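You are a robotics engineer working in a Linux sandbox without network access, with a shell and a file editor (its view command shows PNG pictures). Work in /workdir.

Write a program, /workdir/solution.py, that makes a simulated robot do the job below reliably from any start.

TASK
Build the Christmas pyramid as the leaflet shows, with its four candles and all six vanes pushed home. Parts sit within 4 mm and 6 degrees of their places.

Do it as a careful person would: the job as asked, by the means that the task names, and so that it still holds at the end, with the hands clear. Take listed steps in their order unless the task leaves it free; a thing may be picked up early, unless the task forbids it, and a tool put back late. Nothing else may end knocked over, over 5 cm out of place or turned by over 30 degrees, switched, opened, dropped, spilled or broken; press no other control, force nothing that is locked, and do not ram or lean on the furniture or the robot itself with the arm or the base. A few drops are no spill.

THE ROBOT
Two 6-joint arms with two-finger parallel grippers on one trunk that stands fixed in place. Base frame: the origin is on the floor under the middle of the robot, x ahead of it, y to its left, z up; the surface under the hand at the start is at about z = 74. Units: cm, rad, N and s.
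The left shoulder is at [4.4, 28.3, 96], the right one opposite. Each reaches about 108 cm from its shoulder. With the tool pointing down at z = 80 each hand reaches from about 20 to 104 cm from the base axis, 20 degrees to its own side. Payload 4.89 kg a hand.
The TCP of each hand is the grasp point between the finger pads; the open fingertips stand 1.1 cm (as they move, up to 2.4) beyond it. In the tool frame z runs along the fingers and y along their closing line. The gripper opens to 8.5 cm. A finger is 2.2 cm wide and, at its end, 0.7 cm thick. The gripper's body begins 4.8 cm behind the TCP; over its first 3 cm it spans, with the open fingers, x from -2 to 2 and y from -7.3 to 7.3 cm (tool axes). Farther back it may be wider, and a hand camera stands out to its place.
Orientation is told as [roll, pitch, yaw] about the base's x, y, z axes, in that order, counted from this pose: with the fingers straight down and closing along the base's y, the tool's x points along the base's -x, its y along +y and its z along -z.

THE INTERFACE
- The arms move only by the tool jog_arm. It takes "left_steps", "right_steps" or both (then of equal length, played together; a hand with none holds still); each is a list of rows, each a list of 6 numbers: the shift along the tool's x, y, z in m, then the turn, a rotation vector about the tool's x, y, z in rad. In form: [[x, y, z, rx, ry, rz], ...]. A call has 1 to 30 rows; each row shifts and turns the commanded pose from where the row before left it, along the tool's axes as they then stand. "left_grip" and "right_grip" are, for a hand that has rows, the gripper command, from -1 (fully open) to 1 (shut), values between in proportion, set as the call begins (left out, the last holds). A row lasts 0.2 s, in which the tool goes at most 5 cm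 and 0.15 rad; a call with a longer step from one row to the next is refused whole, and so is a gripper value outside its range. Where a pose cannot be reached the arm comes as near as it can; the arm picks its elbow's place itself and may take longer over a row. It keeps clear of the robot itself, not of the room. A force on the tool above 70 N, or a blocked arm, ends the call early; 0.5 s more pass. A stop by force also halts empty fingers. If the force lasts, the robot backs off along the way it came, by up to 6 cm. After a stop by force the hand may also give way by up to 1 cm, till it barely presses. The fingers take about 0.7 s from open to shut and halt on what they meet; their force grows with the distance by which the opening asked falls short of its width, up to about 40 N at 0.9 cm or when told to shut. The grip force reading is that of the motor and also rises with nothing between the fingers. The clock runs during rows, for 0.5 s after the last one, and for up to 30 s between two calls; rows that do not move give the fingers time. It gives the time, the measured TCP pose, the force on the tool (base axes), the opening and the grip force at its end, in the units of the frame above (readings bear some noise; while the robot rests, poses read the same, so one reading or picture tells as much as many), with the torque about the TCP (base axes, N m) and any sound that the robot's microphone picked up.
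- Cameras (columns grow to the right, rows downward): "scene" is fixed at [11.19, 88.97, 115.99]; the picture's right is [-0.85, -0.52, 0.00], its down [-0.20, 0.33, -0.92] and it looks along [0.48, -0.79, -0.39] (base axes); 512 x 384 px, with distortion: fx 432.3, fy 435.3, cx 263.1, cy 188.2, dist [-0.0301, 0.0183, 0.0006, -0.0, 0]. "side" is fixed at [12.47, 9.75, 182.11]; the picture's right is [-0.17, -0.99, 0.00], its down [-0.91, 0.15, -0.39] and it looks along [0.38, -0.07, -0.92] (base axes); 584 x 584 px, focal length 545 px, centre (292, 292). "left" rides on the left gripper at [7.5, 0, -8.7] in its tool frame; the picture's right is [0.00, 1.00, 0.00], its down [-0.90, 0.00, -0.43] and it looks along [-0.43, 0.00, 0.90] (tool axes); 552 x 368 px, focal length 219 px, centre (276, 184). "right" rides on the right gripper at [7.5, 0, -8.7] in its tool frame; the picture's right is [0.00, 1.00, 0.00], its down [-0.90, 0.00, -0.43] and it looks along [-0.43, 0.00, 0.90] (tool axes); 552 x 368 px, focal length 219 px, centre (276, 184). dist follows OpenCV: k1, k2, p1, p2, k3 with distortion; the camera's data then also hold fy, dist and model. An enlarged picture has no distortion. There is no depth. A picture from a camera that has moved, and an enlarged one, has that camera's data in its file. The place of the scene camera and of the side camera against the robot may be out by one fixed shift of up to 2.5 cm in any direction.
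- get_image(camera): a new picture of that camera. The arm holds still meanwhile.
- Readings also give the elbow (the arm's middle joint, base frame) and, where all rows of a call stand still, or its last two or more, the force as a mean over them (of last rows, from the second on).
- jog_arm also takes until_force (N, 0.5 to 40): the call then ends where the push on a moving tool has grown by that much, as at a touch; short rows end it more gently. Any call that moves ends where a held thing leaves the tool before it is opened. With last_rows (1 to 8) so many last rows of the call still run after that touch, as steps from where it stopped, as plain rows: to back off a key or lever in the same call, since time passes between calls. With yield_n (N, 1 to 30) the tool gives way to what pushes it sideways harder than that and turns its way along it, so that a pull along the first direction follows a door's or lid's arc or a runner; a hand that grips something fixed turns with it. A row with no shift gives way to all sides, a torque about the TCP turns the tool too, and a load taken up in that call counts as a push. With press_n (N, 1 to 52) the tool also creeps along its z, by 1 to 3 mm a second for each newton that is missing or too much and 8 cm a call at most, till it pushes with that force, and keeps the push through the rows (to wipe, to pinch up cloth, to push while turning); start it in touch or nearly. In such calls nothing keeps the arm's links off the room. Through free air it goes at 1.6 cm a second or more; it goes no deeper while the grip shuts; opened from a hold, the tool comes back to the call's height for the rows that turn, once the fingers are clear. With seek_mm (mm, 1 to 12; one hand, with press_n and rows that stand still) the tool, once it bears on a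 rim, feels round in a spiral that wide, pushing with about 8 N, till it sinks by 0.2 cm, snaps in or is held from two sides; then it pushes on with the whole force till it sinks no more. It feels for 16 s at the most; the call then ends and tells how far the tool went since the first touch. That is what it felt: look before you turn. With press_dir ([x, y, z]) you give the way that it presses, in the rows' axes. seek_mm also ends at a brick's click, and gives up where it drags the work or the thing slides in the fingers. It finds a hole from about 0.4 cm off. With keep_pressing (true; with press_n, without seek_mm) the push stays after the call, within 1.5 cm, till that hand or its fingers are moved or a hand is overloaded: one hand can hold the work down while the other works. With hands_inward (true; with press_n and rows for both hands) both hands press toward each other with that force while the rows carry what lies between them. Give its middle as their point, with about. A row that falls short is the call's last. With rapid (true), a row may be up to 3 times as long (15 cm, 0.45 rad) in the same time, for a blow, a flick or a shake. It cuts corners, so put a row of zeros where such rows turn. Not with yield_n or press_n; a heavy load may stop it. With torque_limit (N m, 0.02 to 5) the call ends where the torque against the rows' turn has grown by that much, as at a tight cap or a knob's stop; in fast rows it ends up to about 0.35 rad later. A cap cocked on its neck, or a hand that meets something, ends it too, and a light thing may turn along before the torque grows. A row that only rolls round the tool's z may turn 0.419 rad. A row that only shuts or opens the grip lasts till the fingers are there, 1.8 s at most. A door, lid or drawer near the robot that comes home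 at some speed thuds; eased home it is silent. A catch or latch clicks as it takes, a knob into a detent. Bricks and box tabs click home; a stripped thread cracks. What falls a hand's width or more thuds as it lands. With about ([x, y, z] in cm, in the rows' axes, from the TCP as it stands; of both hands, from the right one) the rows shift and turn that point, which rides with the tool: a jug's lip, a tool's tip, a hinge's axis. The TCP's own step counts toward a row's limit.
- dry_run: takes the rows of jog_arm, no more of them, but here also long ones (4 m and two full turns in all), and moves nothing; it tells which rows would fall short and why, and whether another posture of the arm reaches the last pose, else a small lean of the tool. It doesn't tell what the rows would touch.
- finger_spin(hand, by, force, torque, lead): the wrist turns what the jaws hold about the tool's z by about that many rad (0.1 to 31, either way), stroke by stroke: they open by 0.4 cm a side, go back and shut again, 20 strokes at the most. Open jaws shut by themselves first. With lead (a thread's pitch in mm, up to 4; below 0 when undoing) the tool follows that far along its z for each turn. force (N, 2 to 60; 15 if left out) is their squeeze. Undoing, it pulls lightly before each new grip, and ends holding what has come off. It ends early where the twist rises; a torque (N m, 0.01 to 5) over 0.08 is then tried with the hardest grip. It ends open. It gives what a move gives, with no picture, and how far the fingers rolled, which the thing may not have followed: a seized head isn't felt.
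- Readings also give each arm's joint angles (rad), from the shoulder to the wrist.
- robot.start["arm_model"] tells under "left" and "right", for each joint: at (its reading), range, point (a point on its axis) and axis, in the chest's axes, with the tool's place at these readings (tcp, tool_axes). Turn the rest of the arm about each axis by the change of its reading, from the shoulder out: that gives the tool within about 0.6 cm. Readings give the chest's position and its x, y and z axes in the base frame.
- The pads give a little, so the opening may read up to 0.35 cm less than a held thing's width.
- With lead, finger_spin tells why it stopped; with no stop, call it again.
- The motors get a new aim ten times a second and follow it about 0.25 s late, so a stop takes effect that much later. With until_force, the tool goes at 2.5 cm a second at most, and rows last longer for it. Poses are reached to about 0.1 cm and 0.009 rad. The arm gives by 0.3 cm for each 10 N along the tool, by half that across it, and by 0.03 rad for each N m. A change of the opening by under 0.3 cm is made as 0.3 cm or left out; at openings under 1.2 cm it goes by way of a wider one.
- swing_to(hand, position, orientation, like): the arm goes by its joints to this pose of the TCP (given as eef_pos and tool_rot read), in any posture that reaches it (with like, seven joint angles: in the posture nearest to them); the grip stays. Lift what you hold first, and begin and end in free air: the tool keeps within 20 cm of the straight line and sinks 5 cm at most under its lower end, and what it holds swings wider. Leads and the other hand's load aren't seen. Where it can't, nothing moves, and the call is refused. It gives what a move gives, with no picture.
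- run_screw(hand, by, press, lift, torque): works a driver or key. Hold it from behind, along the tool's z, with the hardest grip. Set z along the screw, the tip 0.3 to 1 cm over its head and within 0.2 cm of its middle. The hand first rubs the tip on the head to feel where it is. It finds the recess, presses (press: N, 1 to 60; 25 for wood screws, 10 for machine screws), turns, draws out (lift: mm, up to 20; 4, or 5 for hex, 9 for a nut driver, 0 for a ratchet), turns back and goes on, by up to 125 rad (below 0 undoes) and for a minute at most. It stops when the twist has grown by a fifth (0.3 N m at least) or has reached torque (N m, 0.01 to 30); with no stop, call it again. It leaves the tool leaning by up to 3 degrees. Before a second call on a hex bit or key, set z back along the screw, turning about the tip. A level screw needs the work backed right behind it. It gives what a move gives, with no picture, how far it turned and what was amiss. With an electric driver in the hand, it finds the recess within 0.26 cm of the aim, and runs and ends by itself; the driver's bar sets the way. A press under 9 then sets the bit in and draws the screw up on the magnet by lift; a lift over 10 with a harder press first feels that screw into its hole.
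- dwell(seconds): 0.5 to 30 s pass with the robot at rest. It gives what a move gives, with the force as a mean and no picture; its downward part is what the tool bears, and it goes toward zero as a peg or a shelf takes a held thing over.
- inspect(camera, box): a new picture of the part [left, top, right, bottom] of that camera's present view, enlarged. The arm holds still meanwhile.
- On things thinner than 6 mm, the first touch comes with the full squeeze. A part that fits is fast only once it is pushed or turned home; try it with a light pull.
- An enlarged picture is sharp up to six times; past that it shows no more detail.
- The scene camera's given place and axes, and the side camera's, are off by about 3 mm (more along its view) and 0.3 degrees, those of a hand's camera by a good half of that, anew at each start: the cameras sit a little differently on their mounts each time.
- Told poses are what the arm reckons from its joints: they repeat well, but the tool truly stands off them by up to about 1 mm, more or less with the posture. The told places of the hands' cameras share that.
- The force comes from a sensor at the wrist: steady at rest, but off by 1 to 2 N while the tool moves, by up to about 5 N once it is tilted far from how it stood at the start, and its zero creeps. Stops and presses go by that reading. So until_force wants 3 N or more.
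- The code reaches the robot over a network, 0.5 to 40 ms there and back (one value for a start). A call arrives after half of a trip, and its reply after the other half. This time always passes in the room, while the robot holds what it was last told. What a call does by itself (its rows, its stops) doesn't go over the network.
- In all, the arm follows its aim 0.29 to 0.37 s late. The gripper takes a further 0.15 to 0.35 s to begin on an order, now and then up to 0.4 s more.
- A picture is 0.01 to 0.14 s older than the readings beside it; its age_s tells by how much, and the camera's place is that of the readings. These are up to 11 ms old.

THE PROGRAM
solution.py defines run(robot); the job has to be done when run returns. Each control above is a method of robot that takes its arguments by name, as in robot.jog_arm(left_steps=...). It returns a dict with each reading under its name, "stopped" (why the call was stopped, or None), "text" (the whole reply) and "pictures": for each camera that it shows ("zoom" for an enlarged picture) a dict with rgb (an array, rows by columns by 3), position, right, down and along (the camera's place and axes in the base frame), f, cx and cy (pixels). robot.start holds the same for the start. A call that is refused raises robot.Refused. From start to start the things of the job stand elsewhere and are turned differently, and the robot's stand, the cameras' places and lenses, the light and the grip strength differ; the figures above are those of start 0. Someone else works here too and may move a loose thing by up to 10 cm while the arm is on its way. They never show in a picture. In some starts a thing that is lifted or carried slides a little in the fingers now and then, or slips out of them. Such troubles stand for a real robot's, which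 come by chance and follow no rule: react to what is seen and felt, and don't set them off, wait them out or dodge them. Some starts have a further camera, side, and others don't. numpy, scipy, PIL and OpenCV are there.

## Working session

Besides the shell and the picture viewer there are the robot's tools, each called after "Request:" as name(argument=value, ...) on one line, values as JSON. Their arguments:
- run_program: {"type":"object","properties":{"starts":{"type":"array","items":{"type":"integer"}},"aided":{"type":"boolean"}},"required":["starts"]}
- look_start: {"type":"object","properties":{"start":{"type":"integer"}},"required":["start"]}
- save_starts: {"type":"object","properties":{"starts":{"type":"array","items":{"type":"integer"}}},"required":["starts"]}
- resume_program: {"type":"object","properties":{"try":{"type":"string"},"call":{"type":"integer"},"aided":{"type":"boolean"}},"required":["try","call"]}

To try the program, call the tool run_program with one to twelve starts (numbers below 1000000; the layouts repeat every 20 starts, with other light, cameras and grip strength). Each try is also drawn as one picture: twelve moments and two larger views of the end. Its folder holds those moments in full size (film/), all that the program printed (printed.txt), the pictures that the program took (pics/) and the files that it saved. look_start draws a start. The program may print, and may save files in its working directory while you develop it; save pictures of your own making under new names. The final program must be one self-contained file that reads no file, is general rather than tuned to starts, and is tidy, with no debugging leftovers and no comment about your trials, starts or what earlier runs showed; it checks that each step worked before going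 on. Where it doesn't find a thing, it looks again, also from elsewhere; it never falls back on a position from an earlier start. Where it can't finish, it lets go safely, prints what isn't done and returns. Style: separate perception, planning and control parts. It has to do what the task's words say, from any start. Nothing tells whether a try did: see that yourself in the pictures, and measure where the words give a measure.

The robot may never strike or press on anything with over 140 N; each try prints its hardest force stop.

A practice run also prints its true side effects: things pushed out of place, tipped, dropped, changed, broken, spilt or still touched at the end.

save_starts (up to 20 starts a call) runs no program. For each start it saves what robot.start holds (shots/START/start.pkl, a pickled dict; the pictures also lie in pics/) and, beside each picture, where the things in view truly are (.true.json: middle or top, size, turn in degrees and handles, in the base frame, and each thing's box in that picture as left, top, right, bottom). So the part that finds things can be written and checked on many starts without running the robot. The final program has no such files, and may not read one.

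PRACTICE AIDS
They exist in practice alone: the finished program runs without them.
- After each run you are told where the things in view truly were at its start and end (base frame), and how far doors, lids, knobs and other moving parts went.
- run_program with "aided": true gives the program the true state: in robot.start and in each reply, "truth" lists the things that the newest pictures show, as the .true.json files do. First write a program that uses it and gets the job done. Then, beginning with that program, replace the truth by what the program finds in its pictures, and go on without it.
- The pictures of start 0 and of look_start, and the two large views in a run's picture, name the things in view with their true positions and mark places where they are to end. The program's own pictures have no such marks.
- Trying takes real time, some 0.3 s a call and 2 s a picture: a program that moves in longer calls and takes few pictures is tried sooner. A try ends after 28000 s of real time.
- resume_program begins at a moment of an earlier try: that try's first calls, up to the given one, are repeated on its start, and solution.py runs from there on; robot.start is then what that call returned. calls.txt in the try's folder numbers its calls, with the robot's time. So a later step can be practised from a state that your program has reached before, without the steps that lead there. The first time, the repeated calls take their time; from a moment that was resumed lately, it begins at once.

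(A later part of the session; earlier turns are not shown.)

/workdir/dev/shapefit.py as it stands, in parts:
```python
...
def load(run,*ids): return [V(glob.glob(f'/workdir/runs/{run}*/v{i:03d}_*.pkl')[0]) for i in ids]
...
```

View /workdir/tmp/a.png

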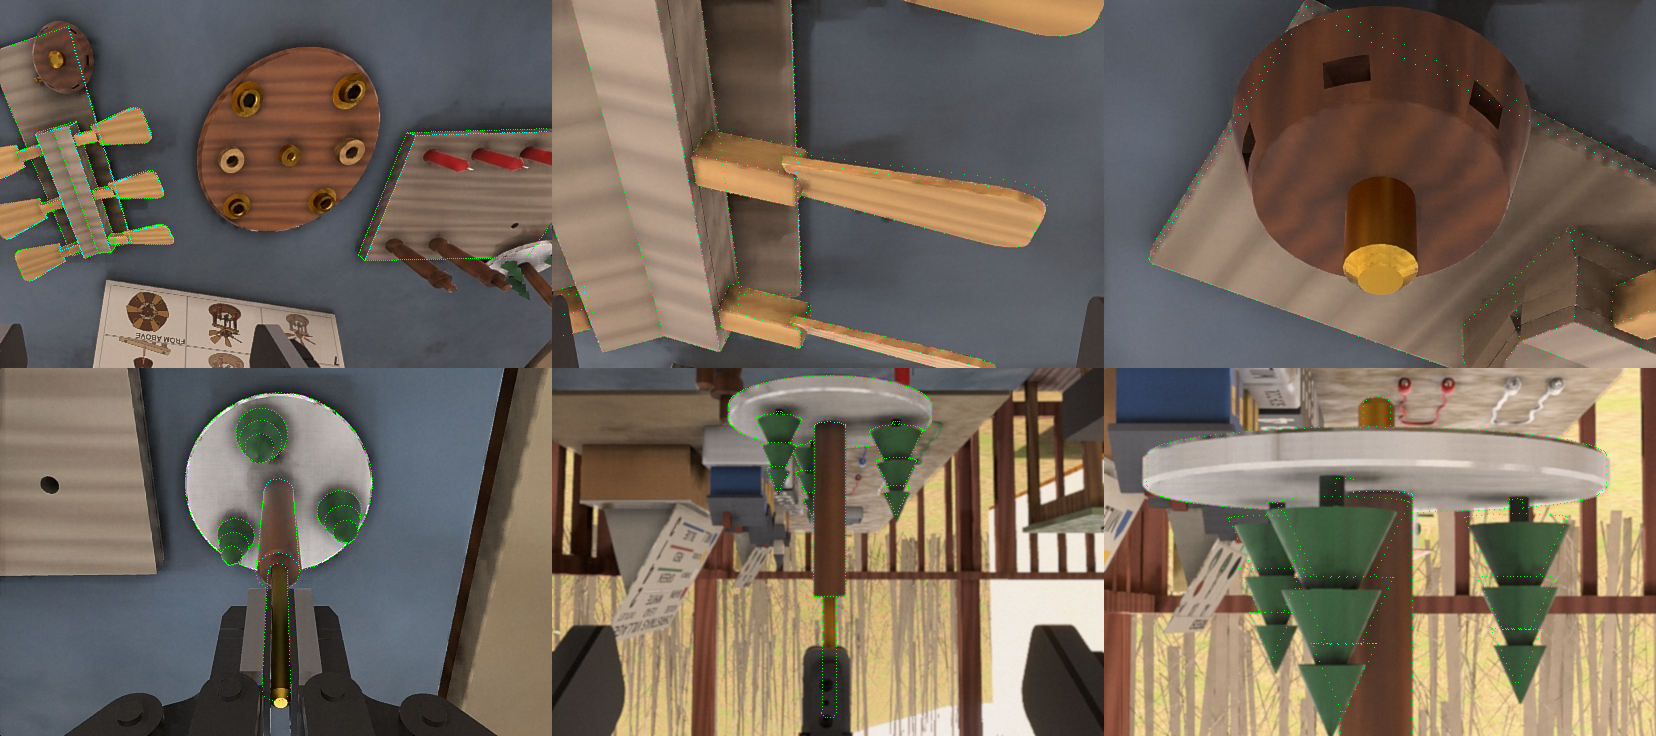

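```bash
cd /workdir; ls; ls src dev runs; cat src/a_geom.py; cat src/b_shape.py
```

```text
dev
pics
runs
shots
solution.py
src
start0
tmp
dev:
chk.py
ex1.py
ex2.py
ex3.py
ex4.py
ex5.py
exlib.py
m_all.py
m_all2.py
m_base.py
m_parts.py
m_r.py
m_r2.py
mont.py
shapefit.py

runs:
002_start0
003_start0
004_start0
005_start2
006_start0
007_start0
007_start10
007_start12
007_start13
007_start4
007_start9

src:
a_geom.py
b_shape.py
"""Builds the Christmas pyramid with two arms, in the order of its leaflet.

The file has five parts: geometry, solid models, perception, planning and control.
Lengths are in cm, angles in rad and forces in N; poses are 4 x 4 matrices.
"""
import itertools

import cv2
import numpy as np
from scipy.spatial import ConvexHull
from scipy.spatial.transform import Rotation

# ======================================================================================
# Geometry
# ======================================================================================

X, Y, Z = np.eye(3)
deg = np.radians


def unit(v):
    v = np.asarray(v, float)
    return v / np.maximum(np.linalg.norm(v, axis=-1, keepdims=True), 1e-12)


def turn(vector):
    """The rotation matrix of a rotation vector."""
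    return cv2.Rodrigues(np.asarray(vector, float))[0]


def turn_vector(R):
    return Rotation.from_matrix(R).as_rotvec()


def pose(place=(0, 0, 0), R=None):
    T = np.eye(4)
    T[:3, 3] = place
    if R is not None:
        T[:3, :3] = R
    return T


def spin(axis, angle):
    return pose(R=turn(np.asarray(axis, float) * angle))


def inverse(T):
    return pose(-T[:3, :3].T @ T[:3, 3], T[:3, :3].T)


def carry(T, points):
    """Points given in the frame T, in the frame that T is given in."""
    return np.asarray(points, float) @ T[:3, :3].T + T[:3, 3]


def shifted(T, offset):
    """The pose moved by an offset along the outer frame's axes."""
    return pose(offset) @ T


def heading(v):
    return np.arctan2(v[1], v[0])


def level(angle):
    return np.array([np.cos(angle), np.sin(angle), 0.0])


def wrap(angle, period=2 * np.pi):
    return (angle + period / 2) % period - period / 2


def angle_between(a, b):
    return np.arctan2(np.linalg.norm(np.cross(a, b)), np.dot(a, b))


def shortest_turn(a, b):
    """The smallest rotation that takes direction a to direction b."""
    axis = np.cross(unit(a), unit(b))
    if np.linalg.norm(axis) < 1e-9:
        axis = np.cross(a, X if abs(unit(a)[0]) < 0.9 else Y)
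    return turn(unit(axis) * angle_between(a, b))


def frame_from(place, z, y):
    """A pose with that z axis and its y axis as near to y as can be."""
    z = unit(z)
    x = unit(np.cross(y, z))
    return pose(place, np.column_stack([x, np.cross(z, x), z]))


def apart(A, B):
    """Distance and angle between two poses."""
    return (np.linalg.norm(A[:3, 3] - B[:3, 3]),
            np.linalg.norm(turn_vector(A[:3, :3].T @ B[:3, :3])))


def between(A, B, share):
    """The pose that share of the straight way from A to B."""
    way = turn_vector(A[:3, :3].T @ B[:3, :3])
    return pose(A[:3, 3] + share * (B[:3, 3] - A[:3, 3]), A[:3, :3] @ turn(share * way))


# ======================================================================================
# Solid models
# ======================================================================================

SKIN = 0.012  # solids are this much smaller than their edges, so as not to hide them


class Shape:
    """Cones about upright axes and convex hulls, with the edges that they show."""

    def __init__(self):
        self.cones = np.zeros((0, 6))   # x, y, z0, z1, r0, r1
        self.hulls = []                 # rows of outward plane equations
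        self.corners = []               # each hull's vertices
        self.rims = []                  # x, y, z, r, normals (r, z) of the two faces that meet
        self.lines = []                 # both ends, normals of the two faces that meet

    def turned(self, profile, at=(0, 0)):
        """Adds a solid of revolution; the profile lists (radius, z) upward."""
        ring = np.array([(0, profile[0][1]), *profile, (0, profile[-1][1])], float)
        steps = np.diff(ring, axis=0)
        normals = unit(np.column_stack([steps[:, 1], -steps[:, 0]]))
        for (r0, z0), (r1, z1) in zip(profile, profile[1:]):
            if z1 > z0:
                self.cones = np.vstack([self.cones, [*at, z0, z1, r0, r1]])
        for (r, z), below, above in zip(profile, normals, normals[1:]):
            if r > 0.02:
                self.rims.append((*at, z, r, *below, *above))
        return self

    def bore(self, radius, z, at=(0, 0), facing=1):
        """Adds the rim of a hole in a level face."""
        self.rims.append((*at, z, radius, 0, facing, -1, 0))
        return self

    def hull(self, vertices):
        vertices = np.asarray(vertices, float)
        mesh = ConvexHull(vertices)
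        self.hulls.append(np.unique(np.round(mesh.equations, 6), axis=0))
        self.corners.append(vertices)
        for face, (corners, neighbours) in enumerate(zip(mesh.simplices, mesh.neighbors)):
            for k, other in enumerate(neighbours):
                one, two = mesh.equations[face, :3], mesh.equations[other, :3]
                if other > face and one @ two < 0.9999:
                    self.lines.append((*vertices[np.delete(corners, k)], one, two))
        return self

    def box(self, x, y, z):
        return self.hull(list(itertools.product(x, y, z)))

    def opening(self, corners, normal):
        """Adds the outline of a hole in a face."""
        for a, b in zip(corners, np.roll(corners, -1, axis=0)):
            self.lines.append((a, b, unit(normal), unit(np.mean(corners, axis=0) - (a + b) / 2)))
        return self

    def contour(self, eye, step):
        """Points and directions of the edges as seen from eye, and which of them bound the shape."""
        points, tangents, outer = [], [], []

        def segment(a, b, is_outer):
            count = max(1, int(round(np.linalg.norm(b - a) / step)))
            points.append(a + np.outer((np.arange(count) + 0.5) / count, b - a))
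            tangents.append(np.tile(unit(b - a), (count, 1)))
            outer.append(np.full(count, is_outer))

        for x, y, z0, z1, r0, r1 in self.cones:
            aside = eye[:2] - (x, y)
            cosine = (r0 + (r1 - r0) * (eye[2] - z0) / (z1 - z0)) / max(np.hypot(*aside), 1e-6)
            if abs(cosine) < 1:
                for sign in (-1, 1):
                    out = level(heading(aside) + sign * np.arccos(cosine))
                    segment((x, y, z0) + r0 * out, (x, y, z1) + r1 * out, True)
        for x, y, z, r, ar, az, br, bz in self.rims:
            count = max(10, int(2 * np.pi * r / step))
            angles = np.arange(count) * 2 * np.pi / count
            out = np.column_stack([np.cos(angles), np.sin(angles), np.zeros(count)])
            ring = (x, y, z) + r * out
            radial, rise = np.sum((eye - ring) * out, axis=1), eye[2] - z
            first, second = ar * radial + az * rise > 0, br * radial + bz * rise > 0
            keep = (first != second) | (first & second & (ar * br + az * bz < 0.6))
            points.append(ring[keep])
            tangents.append(np.cross(Z, out[keep]))
            outer.append((first != second)[keep])
        for a, b, one, two in self.lines:
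            first, second = (eye - a) @ one > 0, (eye - a) @ two > 0
            if first != second or (first and one @ two < 0.6):
                segment(a, b, first != second)
        return np.vstack(points), np.vstack(tangents), np.concatenate(outer)

    def hides(self, eye, points):
        """Which points lie in or behind the shape, as seen from eye."""
        rays = points - eye
        hidden = np.zeros(len(points), bool)
        if len(self.cones):
            x, y, z0, z1, r0, r1 = self.cones.T
            dx, dy = rays[:, :1], rays[:, 1:2]
            dz = np.where(np.abs(rays[:, 2:]) < 1e-9, 1e-9, rays[:, 2:])
            low, high = (z0 + SKIN - eye[2]) / dz, (z1 - SKIN - eye[2]) / dz
            enter, leave = np.maximum(np.minimum(low, high), 0), np.minimum(np.maximum(low, high), 1)
            slope = (r1 - r0) / (z1 - z0)
            ex, ey, er = eye[0] - x, eye[1] - y, r0 + slope * (eye[2] - z0) - SKIN * np.hypot(1, slope)
            a = dx ** 2 + dy ** 2 - (slope * dz) ** 2
            b = ex * dx + ey * dy - er * slope * dz
            c = ex ** 2 + ey ** 2 - er ** 2
            nearest = np.clip(-b / np.where(np.abs(a) < 1e-9, 1e-9, a), enter, leave)
            inside = np.min([(a * t + 2 * b) * t + c for t in (enter, leave, nearest)], axis=0) < 0
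            hidden |= np.any(inside & (enter < leave), axis=1)
        for planes in self.hulls:
            height = planes[:, :3] @ eye + planes[:, 3] + SKIN
            rate = rays @ planes[:, :3].T
            t = -height / np.where(np.abs(rate) < 1e-9, 1e-9, rate)
            enter = np.max(np.where(rate < -1e-9, t, 0), axis=1)
            leave = np.min(np.where(rate >= -1e-9, t, 1), axis=1)
            hidden |= np.maximum(enter, 0) < np.minimum(leave, 1)
        return hidden
```

```bash
cd /workdir; cat dev/exlib.py; cat dev/shapefit.py
```

```text
import numpy as np, time, pickle, os
from scipy.spatial.transform import Rotation as Rot
R0=np.diag([-1.,1,-1])
def rpy2R(r): return Rot.from_euler('xyz',r).as_matrix()@R0
def R2rpy(R): return Rot.from_matrix(R@R0.T).as_euler('xyz')
def Rz(a): return Rot.from_rotvec([0,0,a]).as_matrix()
CAMP=np.array([7.5,0,-8.7]); a=np.arctan2(.4290,.9033)
CAMR=np.array([[0,1,0],[-np.cos(a),0,-np.sin(a)],[-np.sin(a),0,np.cos(a)]]).T
class B:
    def __init__(s,robot):
        s.robot=robot; s.r=robot.start; s.cmd={h:s.pose(h) for h in('left','right')}; s.n=0
    def pose(s,h): return np.array(s.r[h+'_eef_pos'],float),rpy2R(s.r[h+'_tool_rot'])
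    def rows(s,h,p,R,step=4.,ang=.14,n=None):
        p0,Ra=s.pose(h)
        rv=Rot.from_matrix(Ra.T@R).as_rotvec()
        n=n or max(1,int(np.ceil(max(np.linalg.norm(p-p0)/step,np.linalg.norm(rv)/ang))))
        out=[];Rc=Ra
        for i in range(n):
            out.append(list(Rc.T@(p-p0)/n/100)+list(rv/n)); Rc=Rc@Rot.from_rotvec(rv/n).as_matrix()
        return [[float(x) for x in o] for o in out]
    def go(s,h,p,R=None,step=4.,ang=.14,n=None,pad=0,**kw):
        R=s.pose(h)[1] if R is None else R
        p=np.array(p,float)
        rows=s.rows(h,p,R,step,ang,n)+[[0.]*6]*pad
        if 'grip' in kw: kw[h+'_grip']=kw.pop('grip')
        for i in range(0,len(rows),30):
            s.r=s.robot.jog_arm(**{h+'_steps':rows[i:i+30]},**kw)
            if s.r['stopped']: print('STOP',s.r['stopped']); break
        q,Q=s.pose(h)
        e=np.linalg.norm(q-p); ea=np.linalg.norm(Rot.from_matrix(Q.T@R).as_rotvec())
        if e>.15 or ea>.02: print('off',h,np.round(q-p,2),round(ea,3))
        return s.r
    def grip(s,h,g,n=1):
        s.r=s.robot.jog_arm(**{h+'_steps':[[0.]*6]*n,h+'_grip':g}); return s.r
    def lookpose(s,target,dist,az,el):
        # camera looks at the target along azimuth az, downward by el (deg)
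        az,el=np.radians([az,el])
        al=np.array([np.cos(az)*np.cos(el),np.sin(az)*np.cos(el),-np.sin(el)])
        right=np.array([-np.sin(az),np.cos(az),0]); down=np.cross(al,right)
        Rc=np.c_[right,down,al]; R=Rc@CAMR.T
        return np.array(target)-dist*al-R@CAMP,R
    def proj(s,h,P):
        p,R=s.pose(h); v=(R@CAMR).T@(np.array(P)-p-R@CAMP)
        return 276+219.2*v[0]/v[2],184+219.2*v[1]/v[2],v[2]
    def zoom(s,h,P,size,tag=''):
        u,v,d=s.proj(h,P); hh=max(size/d*219.2/2,184/6); w=hh*1.5
        box=[int(max(0,u-w)),int(max(0,v-hh)),int(min(552,u+w)),int(min(368,v+hh))]
        r=s.robot.inspect(camera=h,box=box); s.save(r['pictures']['zoom'],h,tag); return r['pictures']['zoom']
    def pic(s,h,tag=''):
        r=s.robot.get_image(camera=h); s.save(r['pictures'][h],h,tag); return r['pictures'][h]
    def save(s,pic,h,tag):
        s.n+=1
        d=dict(pic); d['tag']=tag; d['hand']=h
        if h in('left','right'): d['pose']=s.pose(h); d['width']=s.r[h+'_gripper_width']
        pickle.dump(d,open(f'v{s.n:03d}_{tag}.pkl','wb'))
    def show(s,h,msg=''):
        r=s.r; print(msg,r['time'],r[h+'_eef_pos'],r[h+'_tool_rot'],'F',r[h+'_ft_force'],'T',r[h+'_wrist_torque'],'w',r[h+'_gripper_width'],r[h+'_gripper_force'],r['stopped'])
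import sys,pickle,glob; sys.path.insert(0,'/workdir')
exec(open('/workdir/src/a_geom.py').read()); exec(open('/workdir/src/b_shape.py').read())
from scipy.optimize import least_squares
from PIL import Image
class V:
    def __init__(s,f):
        d=pickle.load(open(f,'rb')); s.d=d; s.rgb=d['rgb']; s.f=d['f']; s.c=np.array([d['cx'],d['cy']]); s.name=f.split('/')[-1]
        R=np.c_[d['right'],d['down'],d['along']]; u,_,vt=np.linalg.svd(R); s.T=pose(d['position'],u@vt)
        lab=cv2.cvtColor(s.rgb.astype(np.float32)/255,cv2.COLOR_RGB2Lab); s.lab=cv2.GaussianBlur(lab,(0,0),.8)
    def proj(s,P,T=None):
        c=carry(inverse(s.T if T is None else T),P); return s.c-.5+s.f*c[...,:2]/c[...,2:]
    def ray(s,uv): return unit(s.T[:3,:3]@np.r_[(np.array(uv)+.5-s.c)/s.f,1])
    def onplane(s,uv,p,n):
        r=s.ray(uv); return s.T[:3,3]+r*((np.array(p)-s.T[:3,3])@n)/(r@n)
def edges(v,uv,n,R):
    t=np.c_[-n[:,1],n[:,0]]; ss=np.arange(-R-1.5,R+1.6,.5)
    prof=0
    for k in(-1.5,0,1.5):
        m=(uv[:,None]+n[:,None]*ss[None,:,None]+t[:,None]*k).astype(np.float32)
        prof=prof+cv2.remap(v.lab,m[...,0],m[...,1],cv2.INTER_LINEAR,borderMode=cv2.BORDER_REPLICATE)/3
    g=np.linalg.norm(prof[:,2:]-prof[:,:-2],axis=2); ss=ss[1:-1]
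    pk=(g[:,1:-1]>=g[:,:-2])&(g[:,1:-1]>g[:,2:]); gg=g[:,1:-1]
    sc=pk*gg/(gg+3)*np.exp(-.5*(ss[1:-1]/(R*.6))**2); k=sc.argmax(1); i=np.arange(len(uv))
    a,b,c=g[i,k],g[i,k+1],g[i,k+2]; off=.5*(a-c)/np.minimum(a-2*b+c,-1e-6)
    return ss[k+1]+.5*np.clip(off,-1,1), np.where(sc[i,k]>0,b,0)
def samples(v,sh,T,Tc,step,occ=()):
    eye=carry(inverse(T),Tc[:3,3]); P,Tn,o=sh.contour(eye,step); keep=~sh.hides(eye,P); P,Tn,o=P[keep],Tn[keep],o[keep]
    W=carry(T,P); uv=v.proj(W,Tc); t=unit(v.proj(carry(T,P+.01*Tn),Tc)-uv)
    k=(uv>3).all(1)&(uv<np.array(v.rgb.shape[1::-1])-4).all(1)
    for s2,T2 in occ: k&=~s2.hides(carry(inverse(T2),Tc[:3,3]),carry(inverse(T2),W))
    return P[k],uv[k],np.c_[-t[k,1],t[k,0]],o[k]
def draw(v,items,sc=2,Tc=None,step=.1):
    im=cv2.resize(v.rgb,None,fx=sc,fy=sc,interpolation=cv2.INTER_CUBIC)
    for sh,T in items:
        P,uv,n,o=samples(v,sh,T,v.T if Tc is None else Tc,step)
        for (x,y),oo in zip((uv+.5)*sc-.5,o): cv2.circle(im,(int(round(x)),int(round(y))),0 if sc<2 else 1,(0,255,0) if oo else (0,255,255),-1)
    return im
def mont(ims,cols,out):
    w=max(i.shape[1] for i in ims);h=max(i.shape[0] for i in ims)
    M=np.zeros((h*((len(ims)+cols-1)//cols),w*cols,3),np.uint8)
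    for k,i in enumerate(ims): M[(k//cols)*h:(k//cols)*h+i.shape[0],(k%cols)*w:(k%cols)*w+i.shape[1]]=i
    Image.fromarray(M).save(out)
def tw(T,d): return T@pose(d[:3],turn(d[3:]))
def fitshape(make,par,free,obs,wins=(8,6,4,3,2,2,1.5),step=.12,psig=(.3,.3,.3,.03,.03,.03),ssig=.3,occ=None):
    """obs: list of [view,T]; each view has its own pose (with a prior)."""
    par=dict(par); par0=dict(par); T0=[o[1].copy() for o in obs]; nf=len(free)
    for R in wins:
        sh=make(par); pert=[]
        for k in free:
            q=dict(par); q[k]+=.01; pert.append(make(q))
        N=nf+6*len(obs); H=np.zeros((N,N)); g=np.zeros(N); st=[]
        for j,(v,T) in enumerate(obs):
            oc=occ(v) if occ else ()
            P,uv,n,o=samples(v,sh,T,v.T,step,oc); d,s=edges(v,uv,n,R)
            J=np.zeros((len(P),N))
            for i in range(6):
                e=np.zeros(6); e[i]=1e-4; J[:,nf+6*j+i]=((v.proj(carry(tw(T,e),P))-uv)*n).sum(1)/1e-4
            eye=carry(inverse(T),v.T[:3,3]); P0,_,_=sh.contour(eye,step)
            from scipy.spatial import cKDTree
            for i,s2 in enumerate(pert):
                P2,T2,_=s2.contour(eye,step); dd,ii=cKDTree(P2).query(P); Q=P2[ii]; Q=Q+T2[ii]*((P-Q)*T2[ii]).sum(1)[:,None]
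                mv=np.linalg.norm(Q-P,axis=1)
                J[:,i]=np.where((mv<.12)&(dd<step*.7),((v.proj(carry(T,Q))-uv)*n).sum(1)/.01,0)
            w=(s>1.5)*s/(s+3)*np.clip(1-(d/(R*1.1))**2,0,1)**2/.5**2/4
            H+=J.T@(J*w[:,None]); g+=J.T@(w*d)
            D=inverse(T0[j])@T; e=np.r_[D[:3,3],turn_vector(D[:3,:3])]; sl=slice(nf+6*j,nf+6*j+6)
            H[sl,sl]+=np.diag(1/np.array(psig)**2); g[sl]-=e/np.array(psig)**2
            ok=(s>1.5)&(abs(d)<1); st.append(f'{ok[o].mean():.2f}/{np.sqrt((d[ok]**2).mean()):.2f}')
        for i,k in enumerate(free): H[i,i]+=1/ssig**2; g[i]-=(par[k]-par0[k])/ssig**2
        x=np.linalg.solve(H,g)
        for i,k in enumerate(free): par[k]+=x[i]
        for j,o in enumerate(obs): o[1]=tw(o[1],x[nf+6*j:nf+6*j+6])
    sd=np.sqrt(np.diag(np.linalg.inv(H)))
    print('fit',st); print({k:(round(float(par[k]),3),round(float(sd[i]),3)) for i,k in enumerate(free)})
    for v,T in obs: print(v.name,np.round(T[:3,3],2),np.round(np.degrees(Rotation.from_matrix(T[:3,:3]).as_euler('xyz')),1))
    return par
def load(run,*ids): return [V(glob.glob(f'/workdir/runs/{run}*/v{i:03d}_*.pkl')[0]) for i in ids]
def rect(v,o,ex,ey,xr,yr,s=60,grid=.5):
    xs=np.arange(xr[0],xr[1],1/s); ys=np.arange(yr[1],yr[0],-1/s)
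    P=np.array(o,float)+xs[None,:,None]*np.array(ex)+ys[:,None,None]*np.array(ey)
    m=v.proj(P).astype(np.float32); im=cv2.remap(v.rgb,m[...,0],m[...,1],cv2.INTER_CUBIC)
    im=(255*(im/255.)**.7).astype(np.uint8); ov=im.copy()
    for x in np.arange(np.ceil(xr[0]/grid)*grid,xr[1],grid):
        i=int(round((x-xr[0])*s)); cv2.line(ov,(i,0),(i,len(ys)),(0,255,255) if abs(x%1)<1e-6 else (0,120,255),1)
    for y in np.arange(np.ceil(yr[0]/grid)*grid,yr[1],grid):
        i=int(round((yr[1]-y)*s)); cv2.line(ov,(0,i),(len(xs),i),(0,255,255) if abs(y%1)<1e-6 else (0,120,255),1)
    im=cv2.addWeighted(im,.7,ov,.3,0)
    for x in range(int(np.ceil(xr[0])),int(np.ceil(xr[1]))): cv2.putText(im,str(x),(int((x-xr[0])*s)+2,12),0,.4,(255,255,0))
    for y in range(int(np.ceil(yr[0])),int(np.ceil(yr[1]))): cv2.putText(im,str(y),(2,int((yr[1]-y)*s)-2),0,.4,(255,255,0))
    return im
def hcat(ims,out):
    h=max(i.shape[0] for i in ims); Image.fromarray(np.hstack([np.pad(i,((0,h-i.shape[0]),(0,4),(0,0))) for i in ims])).save(out)
from scipy.spatial import cKDTree
class U:
    def __init__(s,T,sig,name=''): s.T=T.copy(); s.T0=T.copy(); s.sig=np.array(sig,float); s.name=name
MOUNT={}; SWAY={}
def attach(v,run):
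    v.mount=MOUNT.setdefault((run,v.d['hand']),U(np.eye(4),[.2]*3+[.003]*3,f'mount {run} {v.d["hand"]}'))
    v.sway=SWAY.setdefault((run,tuple(np.round(v.T[:3,3],1))),U(np.eye(4),[.04]*3+[.001]*3))
    return v
def L(run,*ids): return [attach(v,run) for v in load(run,*ids)]
def cam(v,nosway=False): return v.T@v.mount.T if nosway else v.T@v.sway.T@v.mount.T
def bundle(obs,par,free,wins,step=.15,ssig=.3,quiet=False):
    """obs: (view, make, U, occluders[(make,U)], nosway)"""
    par0=dict(par); us=[]
    for o in obs:
        for u in(o[0].mount,o[0].sway,o[2]):
            if not any(u is x for x in us): us.append(u)
    nf=len(free); idx={id(u):nf+6*i for i,u in enumerate(us)}; N=nf+6*len(us)
    for R in wins:
        H=np.zeros((N,N)); g=np.zeros(N); st=[]; cache={}
        for v,make,u,occ,ns in obs:
            if make not in cache:
                class Tr(dict):
                    used=set()
                    def __getitem__(s,k): s.used.add(k); return dict.__getitem__(s,k)
                t=Tr(par); sh=make(t); pert={}
                for i,k in enumerate(free):
                    if k in t.used: q=dict(par); q[k]+=.01; pert[i]=make(q)
                cache[make]=sh,pert
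            sh,pert=cache[make]; C=cam(v,ns); T=u.T
            stp=max(step,4*np.linalg.norm(C[:3,3]-T[:3,3])/v.f)
            P,uv,n,o=samples(v,sh,T,C,stp,[(m(par),w.T) for m,w in occ])
            if len(P)<3: continue
            d,s=edges(v,uv,n,R)
            M=inverse(C)@T; c=carry(M,P); a=v.f/c[:,2:]*np.c_[n,-(n*c[:,:2]).sum(1)/c[:,2]]; ab=a@M[:3,:3]
            J=np.zeros((len(P),N)); J[:,idx[id(u)]:idx[id(u)]+6]=np.c_[ab,np.cross(P,ab)]
            for w in(v.mount,) if ns else (v.mount,v.sway): J[:,idx[id(w)]:idx[id(w)]+6]=-np.c_[a,np.cross(c,a)]
            eye=carry(inverse(T),C[:3,3])
            for i,s2 in pert.items():
                P2,T2,_=s2.contour(eye,stp); dd,ii=cKDTree(P2).query(P); Q=P2[ii]; Q=Q+T2[ii]*((P-Q)*T2[ii]).sum(1)[:,None]
                J[:,i]=np.where((np.linalg.norm(Q-P,axis=1)<.12)&(dd<stp*.7),((Q-P)*ab).sum(1)/.01,0)
            w=(s>1.5)*s/(s+3)*np.clip(1-(d/(R*1.1))**2,0,1)**2
            H+=J.T@(J*w[:,None]); g+=J.T@(w*d); ok=(s>1.5)&(abs(d)<1); st.append(f'{ok.mean():.2f}')
        for u in us:
            D=inverse(u.T0)@u.T; e=np.r_[D[:3,3],turn_vector(D[:3,:3])]; sl=slice(idx[id(u)],idx[id(u)]+6); H[sl,sl]+=np.diag(1/u.sig**2); g[sl]-=e/u.sig**2
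        for i,k in enumerate(free): H[i,i]+=1/ssig**2; g[i]-=(par[k]-par0[k])/ssig**2
        x=np.linalg.solve(H,g)
        for i,k in enumerate(free): par[k]+=x[i]
        for u in us: u.T=tw(u.T,x[idx[id(u)]:idx[id(u)]+6])
    if quiet: return
    sd=np.sqrt(np.diag(np.linalg.inv(H))); print('fit',' '.join(st)); print(' '.join(f'{k}={par[k]:.3f}({sd[i]*1000:.0f})' for i,k in enumerate(free)))
    for u in us:
        if u.name: print(' ',u.name,np.round(u.T[:3,3],2),np.round(np.degrees(Rotation.from_matrix(u.T[:3,:3]).as_euler('xyz')),2))
    print('  sway rms',np.round(np.std([u.T[:3,3] for u in us if not u.name and u.sig[0]==.04],axis=0),3))
```

View /workdir/start0/pics/000_scene.png

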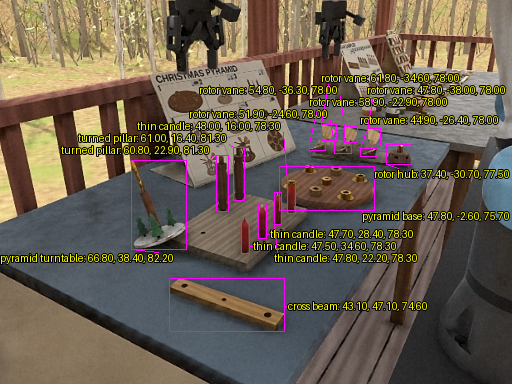

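View /workdir/start0/pics/000_side.png

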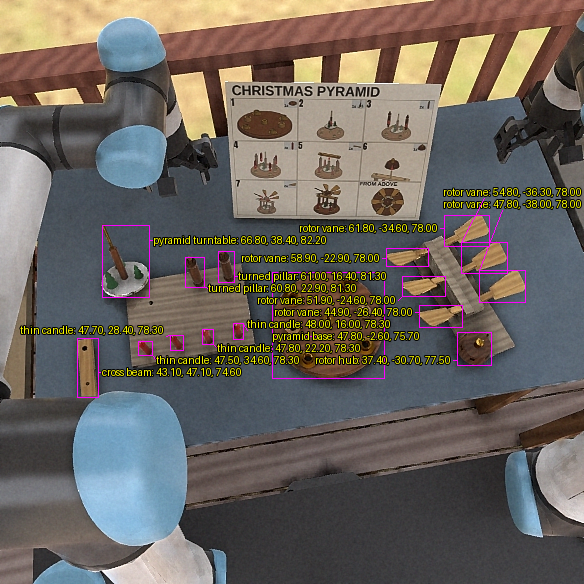

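```bash
cd /workdir; cat dev/m_all2.py; cat dev/ex5.py; ls shots/0 shots/0/*; python -c "
import pickle;d=pickle.load(open('shots/0/start.pkl','rb'));print(d['arm_model']['left']);print(d['text'])"; cat shots/0/pics/*side*.true.json | head -c 3000
```

```text
exec(open('/workdir/dev/shapefit.py').read())
ms=pickle.load(open('tmp/mounts.pkl','rb'))
for run in('003','007_start0'):
    for h in('left','right'):
        T=ms[('007_start0',h)]@pose([0,0,.12]); MOUNT[(run,h)]=U(T,[.03]*3+[.001]*3)
def crack(p): return Shape().box((-p['cx'],p['cx']),(-p['cy'],p['cy']),(0,p['ch']))
def vrack(p):
    s=Shape().box((p['x0'],p['x1']),(-p['y'],p['y']),(0,p['h']))
    for a in(-1,1): s.hull([(x,a*y,z) for x in(-p['bx'],p['bx']) for y,z in((0,.8),(p['yb'],.8),(p['yb'],p['zb']),(p['yt'],p['zt']),(0,p['zm']))])
    return s
def vane(p):
    s=Shape().box((0,2.97),(-.6,.6),(-.56,.56)); R=turn(X*deg(27.7))
    s.hull([R@[x,a*w,b*.115] for x,w in[(2.7,1.4),(8.4,2.42),(8.9,2.28),(9.25,1.96),(9.4,1.5)] for a in(-1,1) for b in(-1,1)]); return s
def tt(p):
    s=Shape().turned([(.2,0),(.3,.1),(.3,p['d0']),(p['dr'],p['d0']),(p['dr'],p['d1']-.12),(p['dr']-.12,p['d1']),(p['sr'],p['d1']),(p['sr'],p['s1']),(p['rr'],p['s1']),(p['rr'],p['L']-.12),(p['rr']-.12,p['L'])])
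    for i in range(3):
        k=p[f'k{i}']/5; prof=[(.17,0),(.17,.45),(1.25,.45),(.55,1.9),(.95,1.9),(.33,3.15),(.62,3.15),(0.0,4.5)]
        s.turned([(r*k,p['d1']+z*k) for r,z in prof],(p[f'tx{i}'],p[f'ty{i}']))
    return s
par=dict(cx=9.4,cy=12.5,ch=2.,x0=-18.4,x1=9.8,y=5.,h=.8,bx=9.,yb=2.7,zb=2.,yt=2.1,zt=4.1,zm=3.4,
 d0=1.4,dr=5.,d1=2.1,sr=.75,s1=10.6,rr=.3,L=16.7,k0=5.,k1=4.1,k2=4.6,tx0=3.2,ty0=.9,tx1=-2.3,ty1=2.3,tx2=-.85,ty2=-3.2)
flat=[1,1,.05,1e-4,1e-4,.05]; a=deg(1.3)
uc=U(pose(np.array([47.75,25.3,74])+turn(Z*a)@[6.8,.3,0],turn(Z*a)),flat,'crack'); a=deg(14)
ur=U(pose([53.35,-30.45,74],turn(Z*a)),[.1,.1,.05,1e-4,1e-4,.05],'vrack')
obs=[(v,crack,uc,(),0) for v in L('007_start0',1,2,3,4,8,11,12)+L('003',18,19,20)]
vs=[]
for sgn in(0,1):
    for x in(-7.2,0,7.2):
        vs.append(U(ur.T@spin(Z,sgn*np.pi)@pose([x,2.45,2.8],turn(Z*np.pi/2)@turn(-Y*deg(16.7))),[.3]*3+[.02]*3,f'vane{sgn}{x}'))
views=L('007_start0',5,6,7,8)+L('003',10,11,12,13,14)
obs+=[(v,vrack,ur,[(vane,u) for u in vs],0) for v in views+L('003',6,7,8,9)]+[(v,vane,u,[(vrack,ur)],0) for v in views for u in vs]
bundle(obs,par,[],(6,4),step=.3,quiet=True); bundle(obs,par,list(par)[:13],(10,8,6,4,3,2,2),step=.3)
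for u in vs: D=inverse(ur.T)@u.T; print(np.round(D[:3,3],2),np.round(np.degrees(Rotation.from_matrix(D[:3,:3]).as_euler('xyz')),1))
ims=[draw(v,[(vrack(par),ur.T),(crack(par),uc.T)]+[(vane(par),u.T) for u in vs],1,cam(v),.3) for v in L('007_start0',6)+L('003',12,8)]
o2=[]
for v,T in zip(L('005',1,2,3,4,5),[pose([51.5,41,74],turn(Z*deg(174)))]+[pose([46.94,10.03,103.96-15.47],turn(Z*deg(174)))]*3+[pose([46.94,10.03,108.96-15.47],turn(Z*deg(264)))]):
    o2.append((v,tt,U(T,[.2]*3+[.01,.01,.05],'tt'),(),0))
bundle(o2,par,[],(10,8,6),quiet=True); bundle(o2,par,[k for k in list(par)[13:] if k not in('dr',)],(8,6,4,4,3,2,2),ssig=.1)
ims+=[draw(v,[(tt(par),u.T)],1,cam(v),.15) for v,_,u,_,_ in (o2[0],o2[2],o2[4])]
mont(ims,3,'tmp/a.png')
def G(w): return float(np.clip(1-2*w/8.5,-1,1))
def run(robot):
    b=B(robot); t=time.time()
    D=lambda yaw,pitch=0: rpy2R([0,np.radians(pitch),np.radians(yaw)])
    def box(h,bx,tag):
        r=robot.inspect(camera=h,box=bx); b.save(r['pictures']['zoom'],h,tag)
    home={'left':[46,27,113],'right':[46,-22,113]}
    for h in home:
        q,Q=b.pose(h); b.go(h,[q[0],q[1],113],step=5)
        for pitch in(-8,20):
            b.go(h,home[h],D(0,pitch),step=5,pad=1)
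            box(h,[0,0,368,245],'survey'); box(h,[184,0,552,245],'survey')
    print('survey',time.time()-t)
    base=np.array([x for x in robot.start['truth'] if x['name']=='pyramid base'][0]['centre']) if isinstance(robot.start['truth'],list) else np.array([x for x in robot.start['truth']['things'] if x['name']=='pyramid base'][0]['centre'])
    if os.getcwd().endswith('start0') or os.getcwd().endswith('start13'):
      for h,o,s in(('left','right',1),('right','left',-1)):
        b.go(o,[40,-s*42,113],D(0),step=5)
        for yaw in(-90,0,90):
            R=D(yaw); p=base+[0,0,20]+R[:,0]*4.5
            b.go(h,p,R,step=5,pad=1); b.zoom(h,base,25,'cal')
        for w in(8.5,5,1.5):
            b.grip(h,G(w)); box(h,[156,180,396,340],f'fing')
        b.grip(h,-1)
        b.go(h,[40,s*42,113],D(0),step=5)
    print(time.time()-t)
shots/0/start.pkl

shots/0:
pics
start.pkl

shots/0/pics:
000_left.json
000_left.png
000_left.true.json
000_right.json
000_right.png
000_right.true.json
000_scene.json
000_scene.png
000_scene.true.json
000_side.json
000_side.png
000_side.true.json
{'at': [0.11554, 0.33912, 0.0, 1.40115, 1.73922, 1.57149, 0.11554], 'range': [[-2.96706, 2.96706], [-1.65806, 1.95477], [0.0, 0.0], [0.03491, 2.86234], [-1.15192, 4.76475], [-2.96706, 2.96706], [-3.05433, 3.05433]], 'point': [[6.0, 42.0, 0.0], [4.41, 28.29, 0.0], [4.41, 28.29, 0.0], [19.97, 39.67, 40.08], [58.35, 35.22, 33.47], [56.88, 22.6, 33.47], [66.81, 21.46, 23.46]], 'axis': [[0.0, 0.0, -1.0], [0.1153, 0.9933, 0.0], [0.0, 0.0, 0.0], [0.1153, 0.9933, 0.0], [-0.1153, -0.9933, 0.0], [0.9933, -0.1153, -0.001], [0.0009, -0.0009, 1.0]], 'slides': [False, False, False, False, False, False, False], 'tcp': [66.79, 21.47, 9.25], 'tool_axes': [[-1.0, 0.0, 0.0009], [0.0, 1.0, 0.0009], [-0.0009, 0.0009, -1.0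]]}
time: 0.0
left_eef_pos: [66.8, 21.48, 105.24]
left_tool_rot: [0.0, 0.002, 0.0]
left_ft_force: [0.0, 0.0, 0.0]
left_wrist_torque: [0.0, 0.0, 0.0]
left_gripper_width: 8.52
left_gripper_force: 0.2
left_joint angles: [0.115, 0.339, 0.0, 1.401, 1.74, 1.571, 0.115]
left_elbow: [20.01, 39.7, 136.09]
right_eef_pos: [64.05, -40.22, 102.69]
right_tool_rot: [0.0, 0.0, 0.0]
right_ft_force: [0.0, 0.0, 0.0]
right_wrist_torque: [0.0, 0.0, 0.0]
right_gripper_width: 8.52
right_gripper_force: 0.0
right_joint angles: [-0.202, 0.209, 0.0, 1.637, 1.847, 1.571, -0.202]
right_elbow: [14.8, -43.12, 137.61]
chest position: [-0.0, -0.01, 96.0]
chest axes: [[1.0, 0.0, 0.0], [0.0, 1.0, 0.0], [0.0, 0.0, 1.0]]
{"time_s": 0.0, "things": [{"name": "pyramid base", "centre": [47.8, -2.6, 75.7], "size": [23.2, 23.2, 3.4], "yaw": -86.0, "tilt": 0, "foot_top_z": [74.0, 77.4], "box": [272, 272, 384, 378]}, {"name": "pyramid turntable", "centre": [66.8, 38.4, 82.2], "size": [10.0, 9.8, 16.7], "yaw": 115.0, "tilt": 20, "foot_top_z": [72.1, 92.3], "box": [102, 225, 149, 297]}, {"name": "turned pillar", "centre": [60.8, 22.9, 81.3], "size": [2.2, 2.2, 13.5], "yaw": -179.0, "tilt": 0, "foot_top_z": [74.6, 88.1], "box": [185, 257, 204, 287]}, {"name": "turned pillar", "centre": [61.0, 16.4, 81.3], "size": [2.2, 2.2, 13.5], "yaw": -179.0, "tilt": 0, "foot_top_z": [74.6, 88.1], "box": [218, 251, 234, 282]}, {"name": "thin candle", "centre": [47.5, 34.6, 78.3], "size": [1.4, 1.4, 7.4], "yaw": -179.0, "tilt": 0, "foot_top_z": [74.6, 82.0], "box": [138, 341, 152, 355]}, {"name": "thin candle", "centre": [47.7, 28.4, 78.3], "size": [1.4, 1.4, 7.4], "yaw": -179.0, "tilt": 0, "foot_top_z": [74.6, 82.0], "box": [170, 335, 183, 350]}, {"name": "thin candle", "centre": [47.8, 22.2, 78.3], "size": [1.4, 1.4, 7.4], "yaw":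 -179.0, "tilt": 0, "foot_top_z": [74.6, 82.0], "box": [202, 329, 213, 344]}, {"name": "thin candle", "centre": [48.0, 16.0, 78.3], "size": [1.4, 1.4, 7.4], "yaw": -179.0, "tilt": 0, "foot_top_z": [74.6, 82.0], "box": [233, 323, 243, 339]}, {"name": "cross beam", "centre": [43.1, 47.1, 74.6], "size": [19.0, 2.8, 1.2], "yaw": 3.0, "tilt": 0, "foot_top_z": [74.0, 75.2], "box": [77, 338, 98, 397]}, {"name": "rotor hub", "centre": [37.4, -30.7, 77.5], "size": [6.9, 6.9, 5.4], "yaw": 148.0, "tilt": 0, "foot_top_z": [74.8, 80.2], "box": [457, 332, 491, 365]}, {"name": "rotor vane", "centre": [44.9, -26.4, 78.0], "size": [11.4, 4.3, 2.5], "yaw": 104.0, "tilt": 17, "foot_top_z": [75.2, 80.9], "box": [419, 305, 462, 327]}, {"name": "rotor vane", "centre": [51.9, -24.6, 78.0], "size": [11.4, 4.3, 2.5], "yaw": 104.0, "tilt": 17, "foot_top_z": [75.2, 80.9], "box": [402, 276, 445, 296]}, {"name": "rotor vane", "centre": [58.9, -22.9, 78.0], "size": [11.4, 4.3, 2.5], "yaw": 104.0, "tilt": 17, "foot_top_z": [75.2, 80.9], "box": [386, 248, 428, 266]}, {"name": "rotor vane", "centre": [47.8, -38.0, 78.0], "size": [11.4, 4.3, 2.5], "yaw": -76.0, "tilt": 17, "foot_top_z": [75.2, 80.9], "box": [479, 270, 525, 302]}, {"name": "rotor vane", "centre": [54.8, -36.3, 78.0], "size": [11.4, 4.3, 2.5], "yaw": -76.0, "tilt": 17, "foot_top_z": [75.2, 80.9], "box": [461, 242, 507, 273]}, {"name": "rotor vane", "centre": [61.8, -34.6, 78.0], "size": [11.4, 4.3, 2.5], "yaw": -76.0, "tilt": 17, "foot_top_z": [75.2, 80.9], "box": [444, 215, 489, 246]}]}
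```

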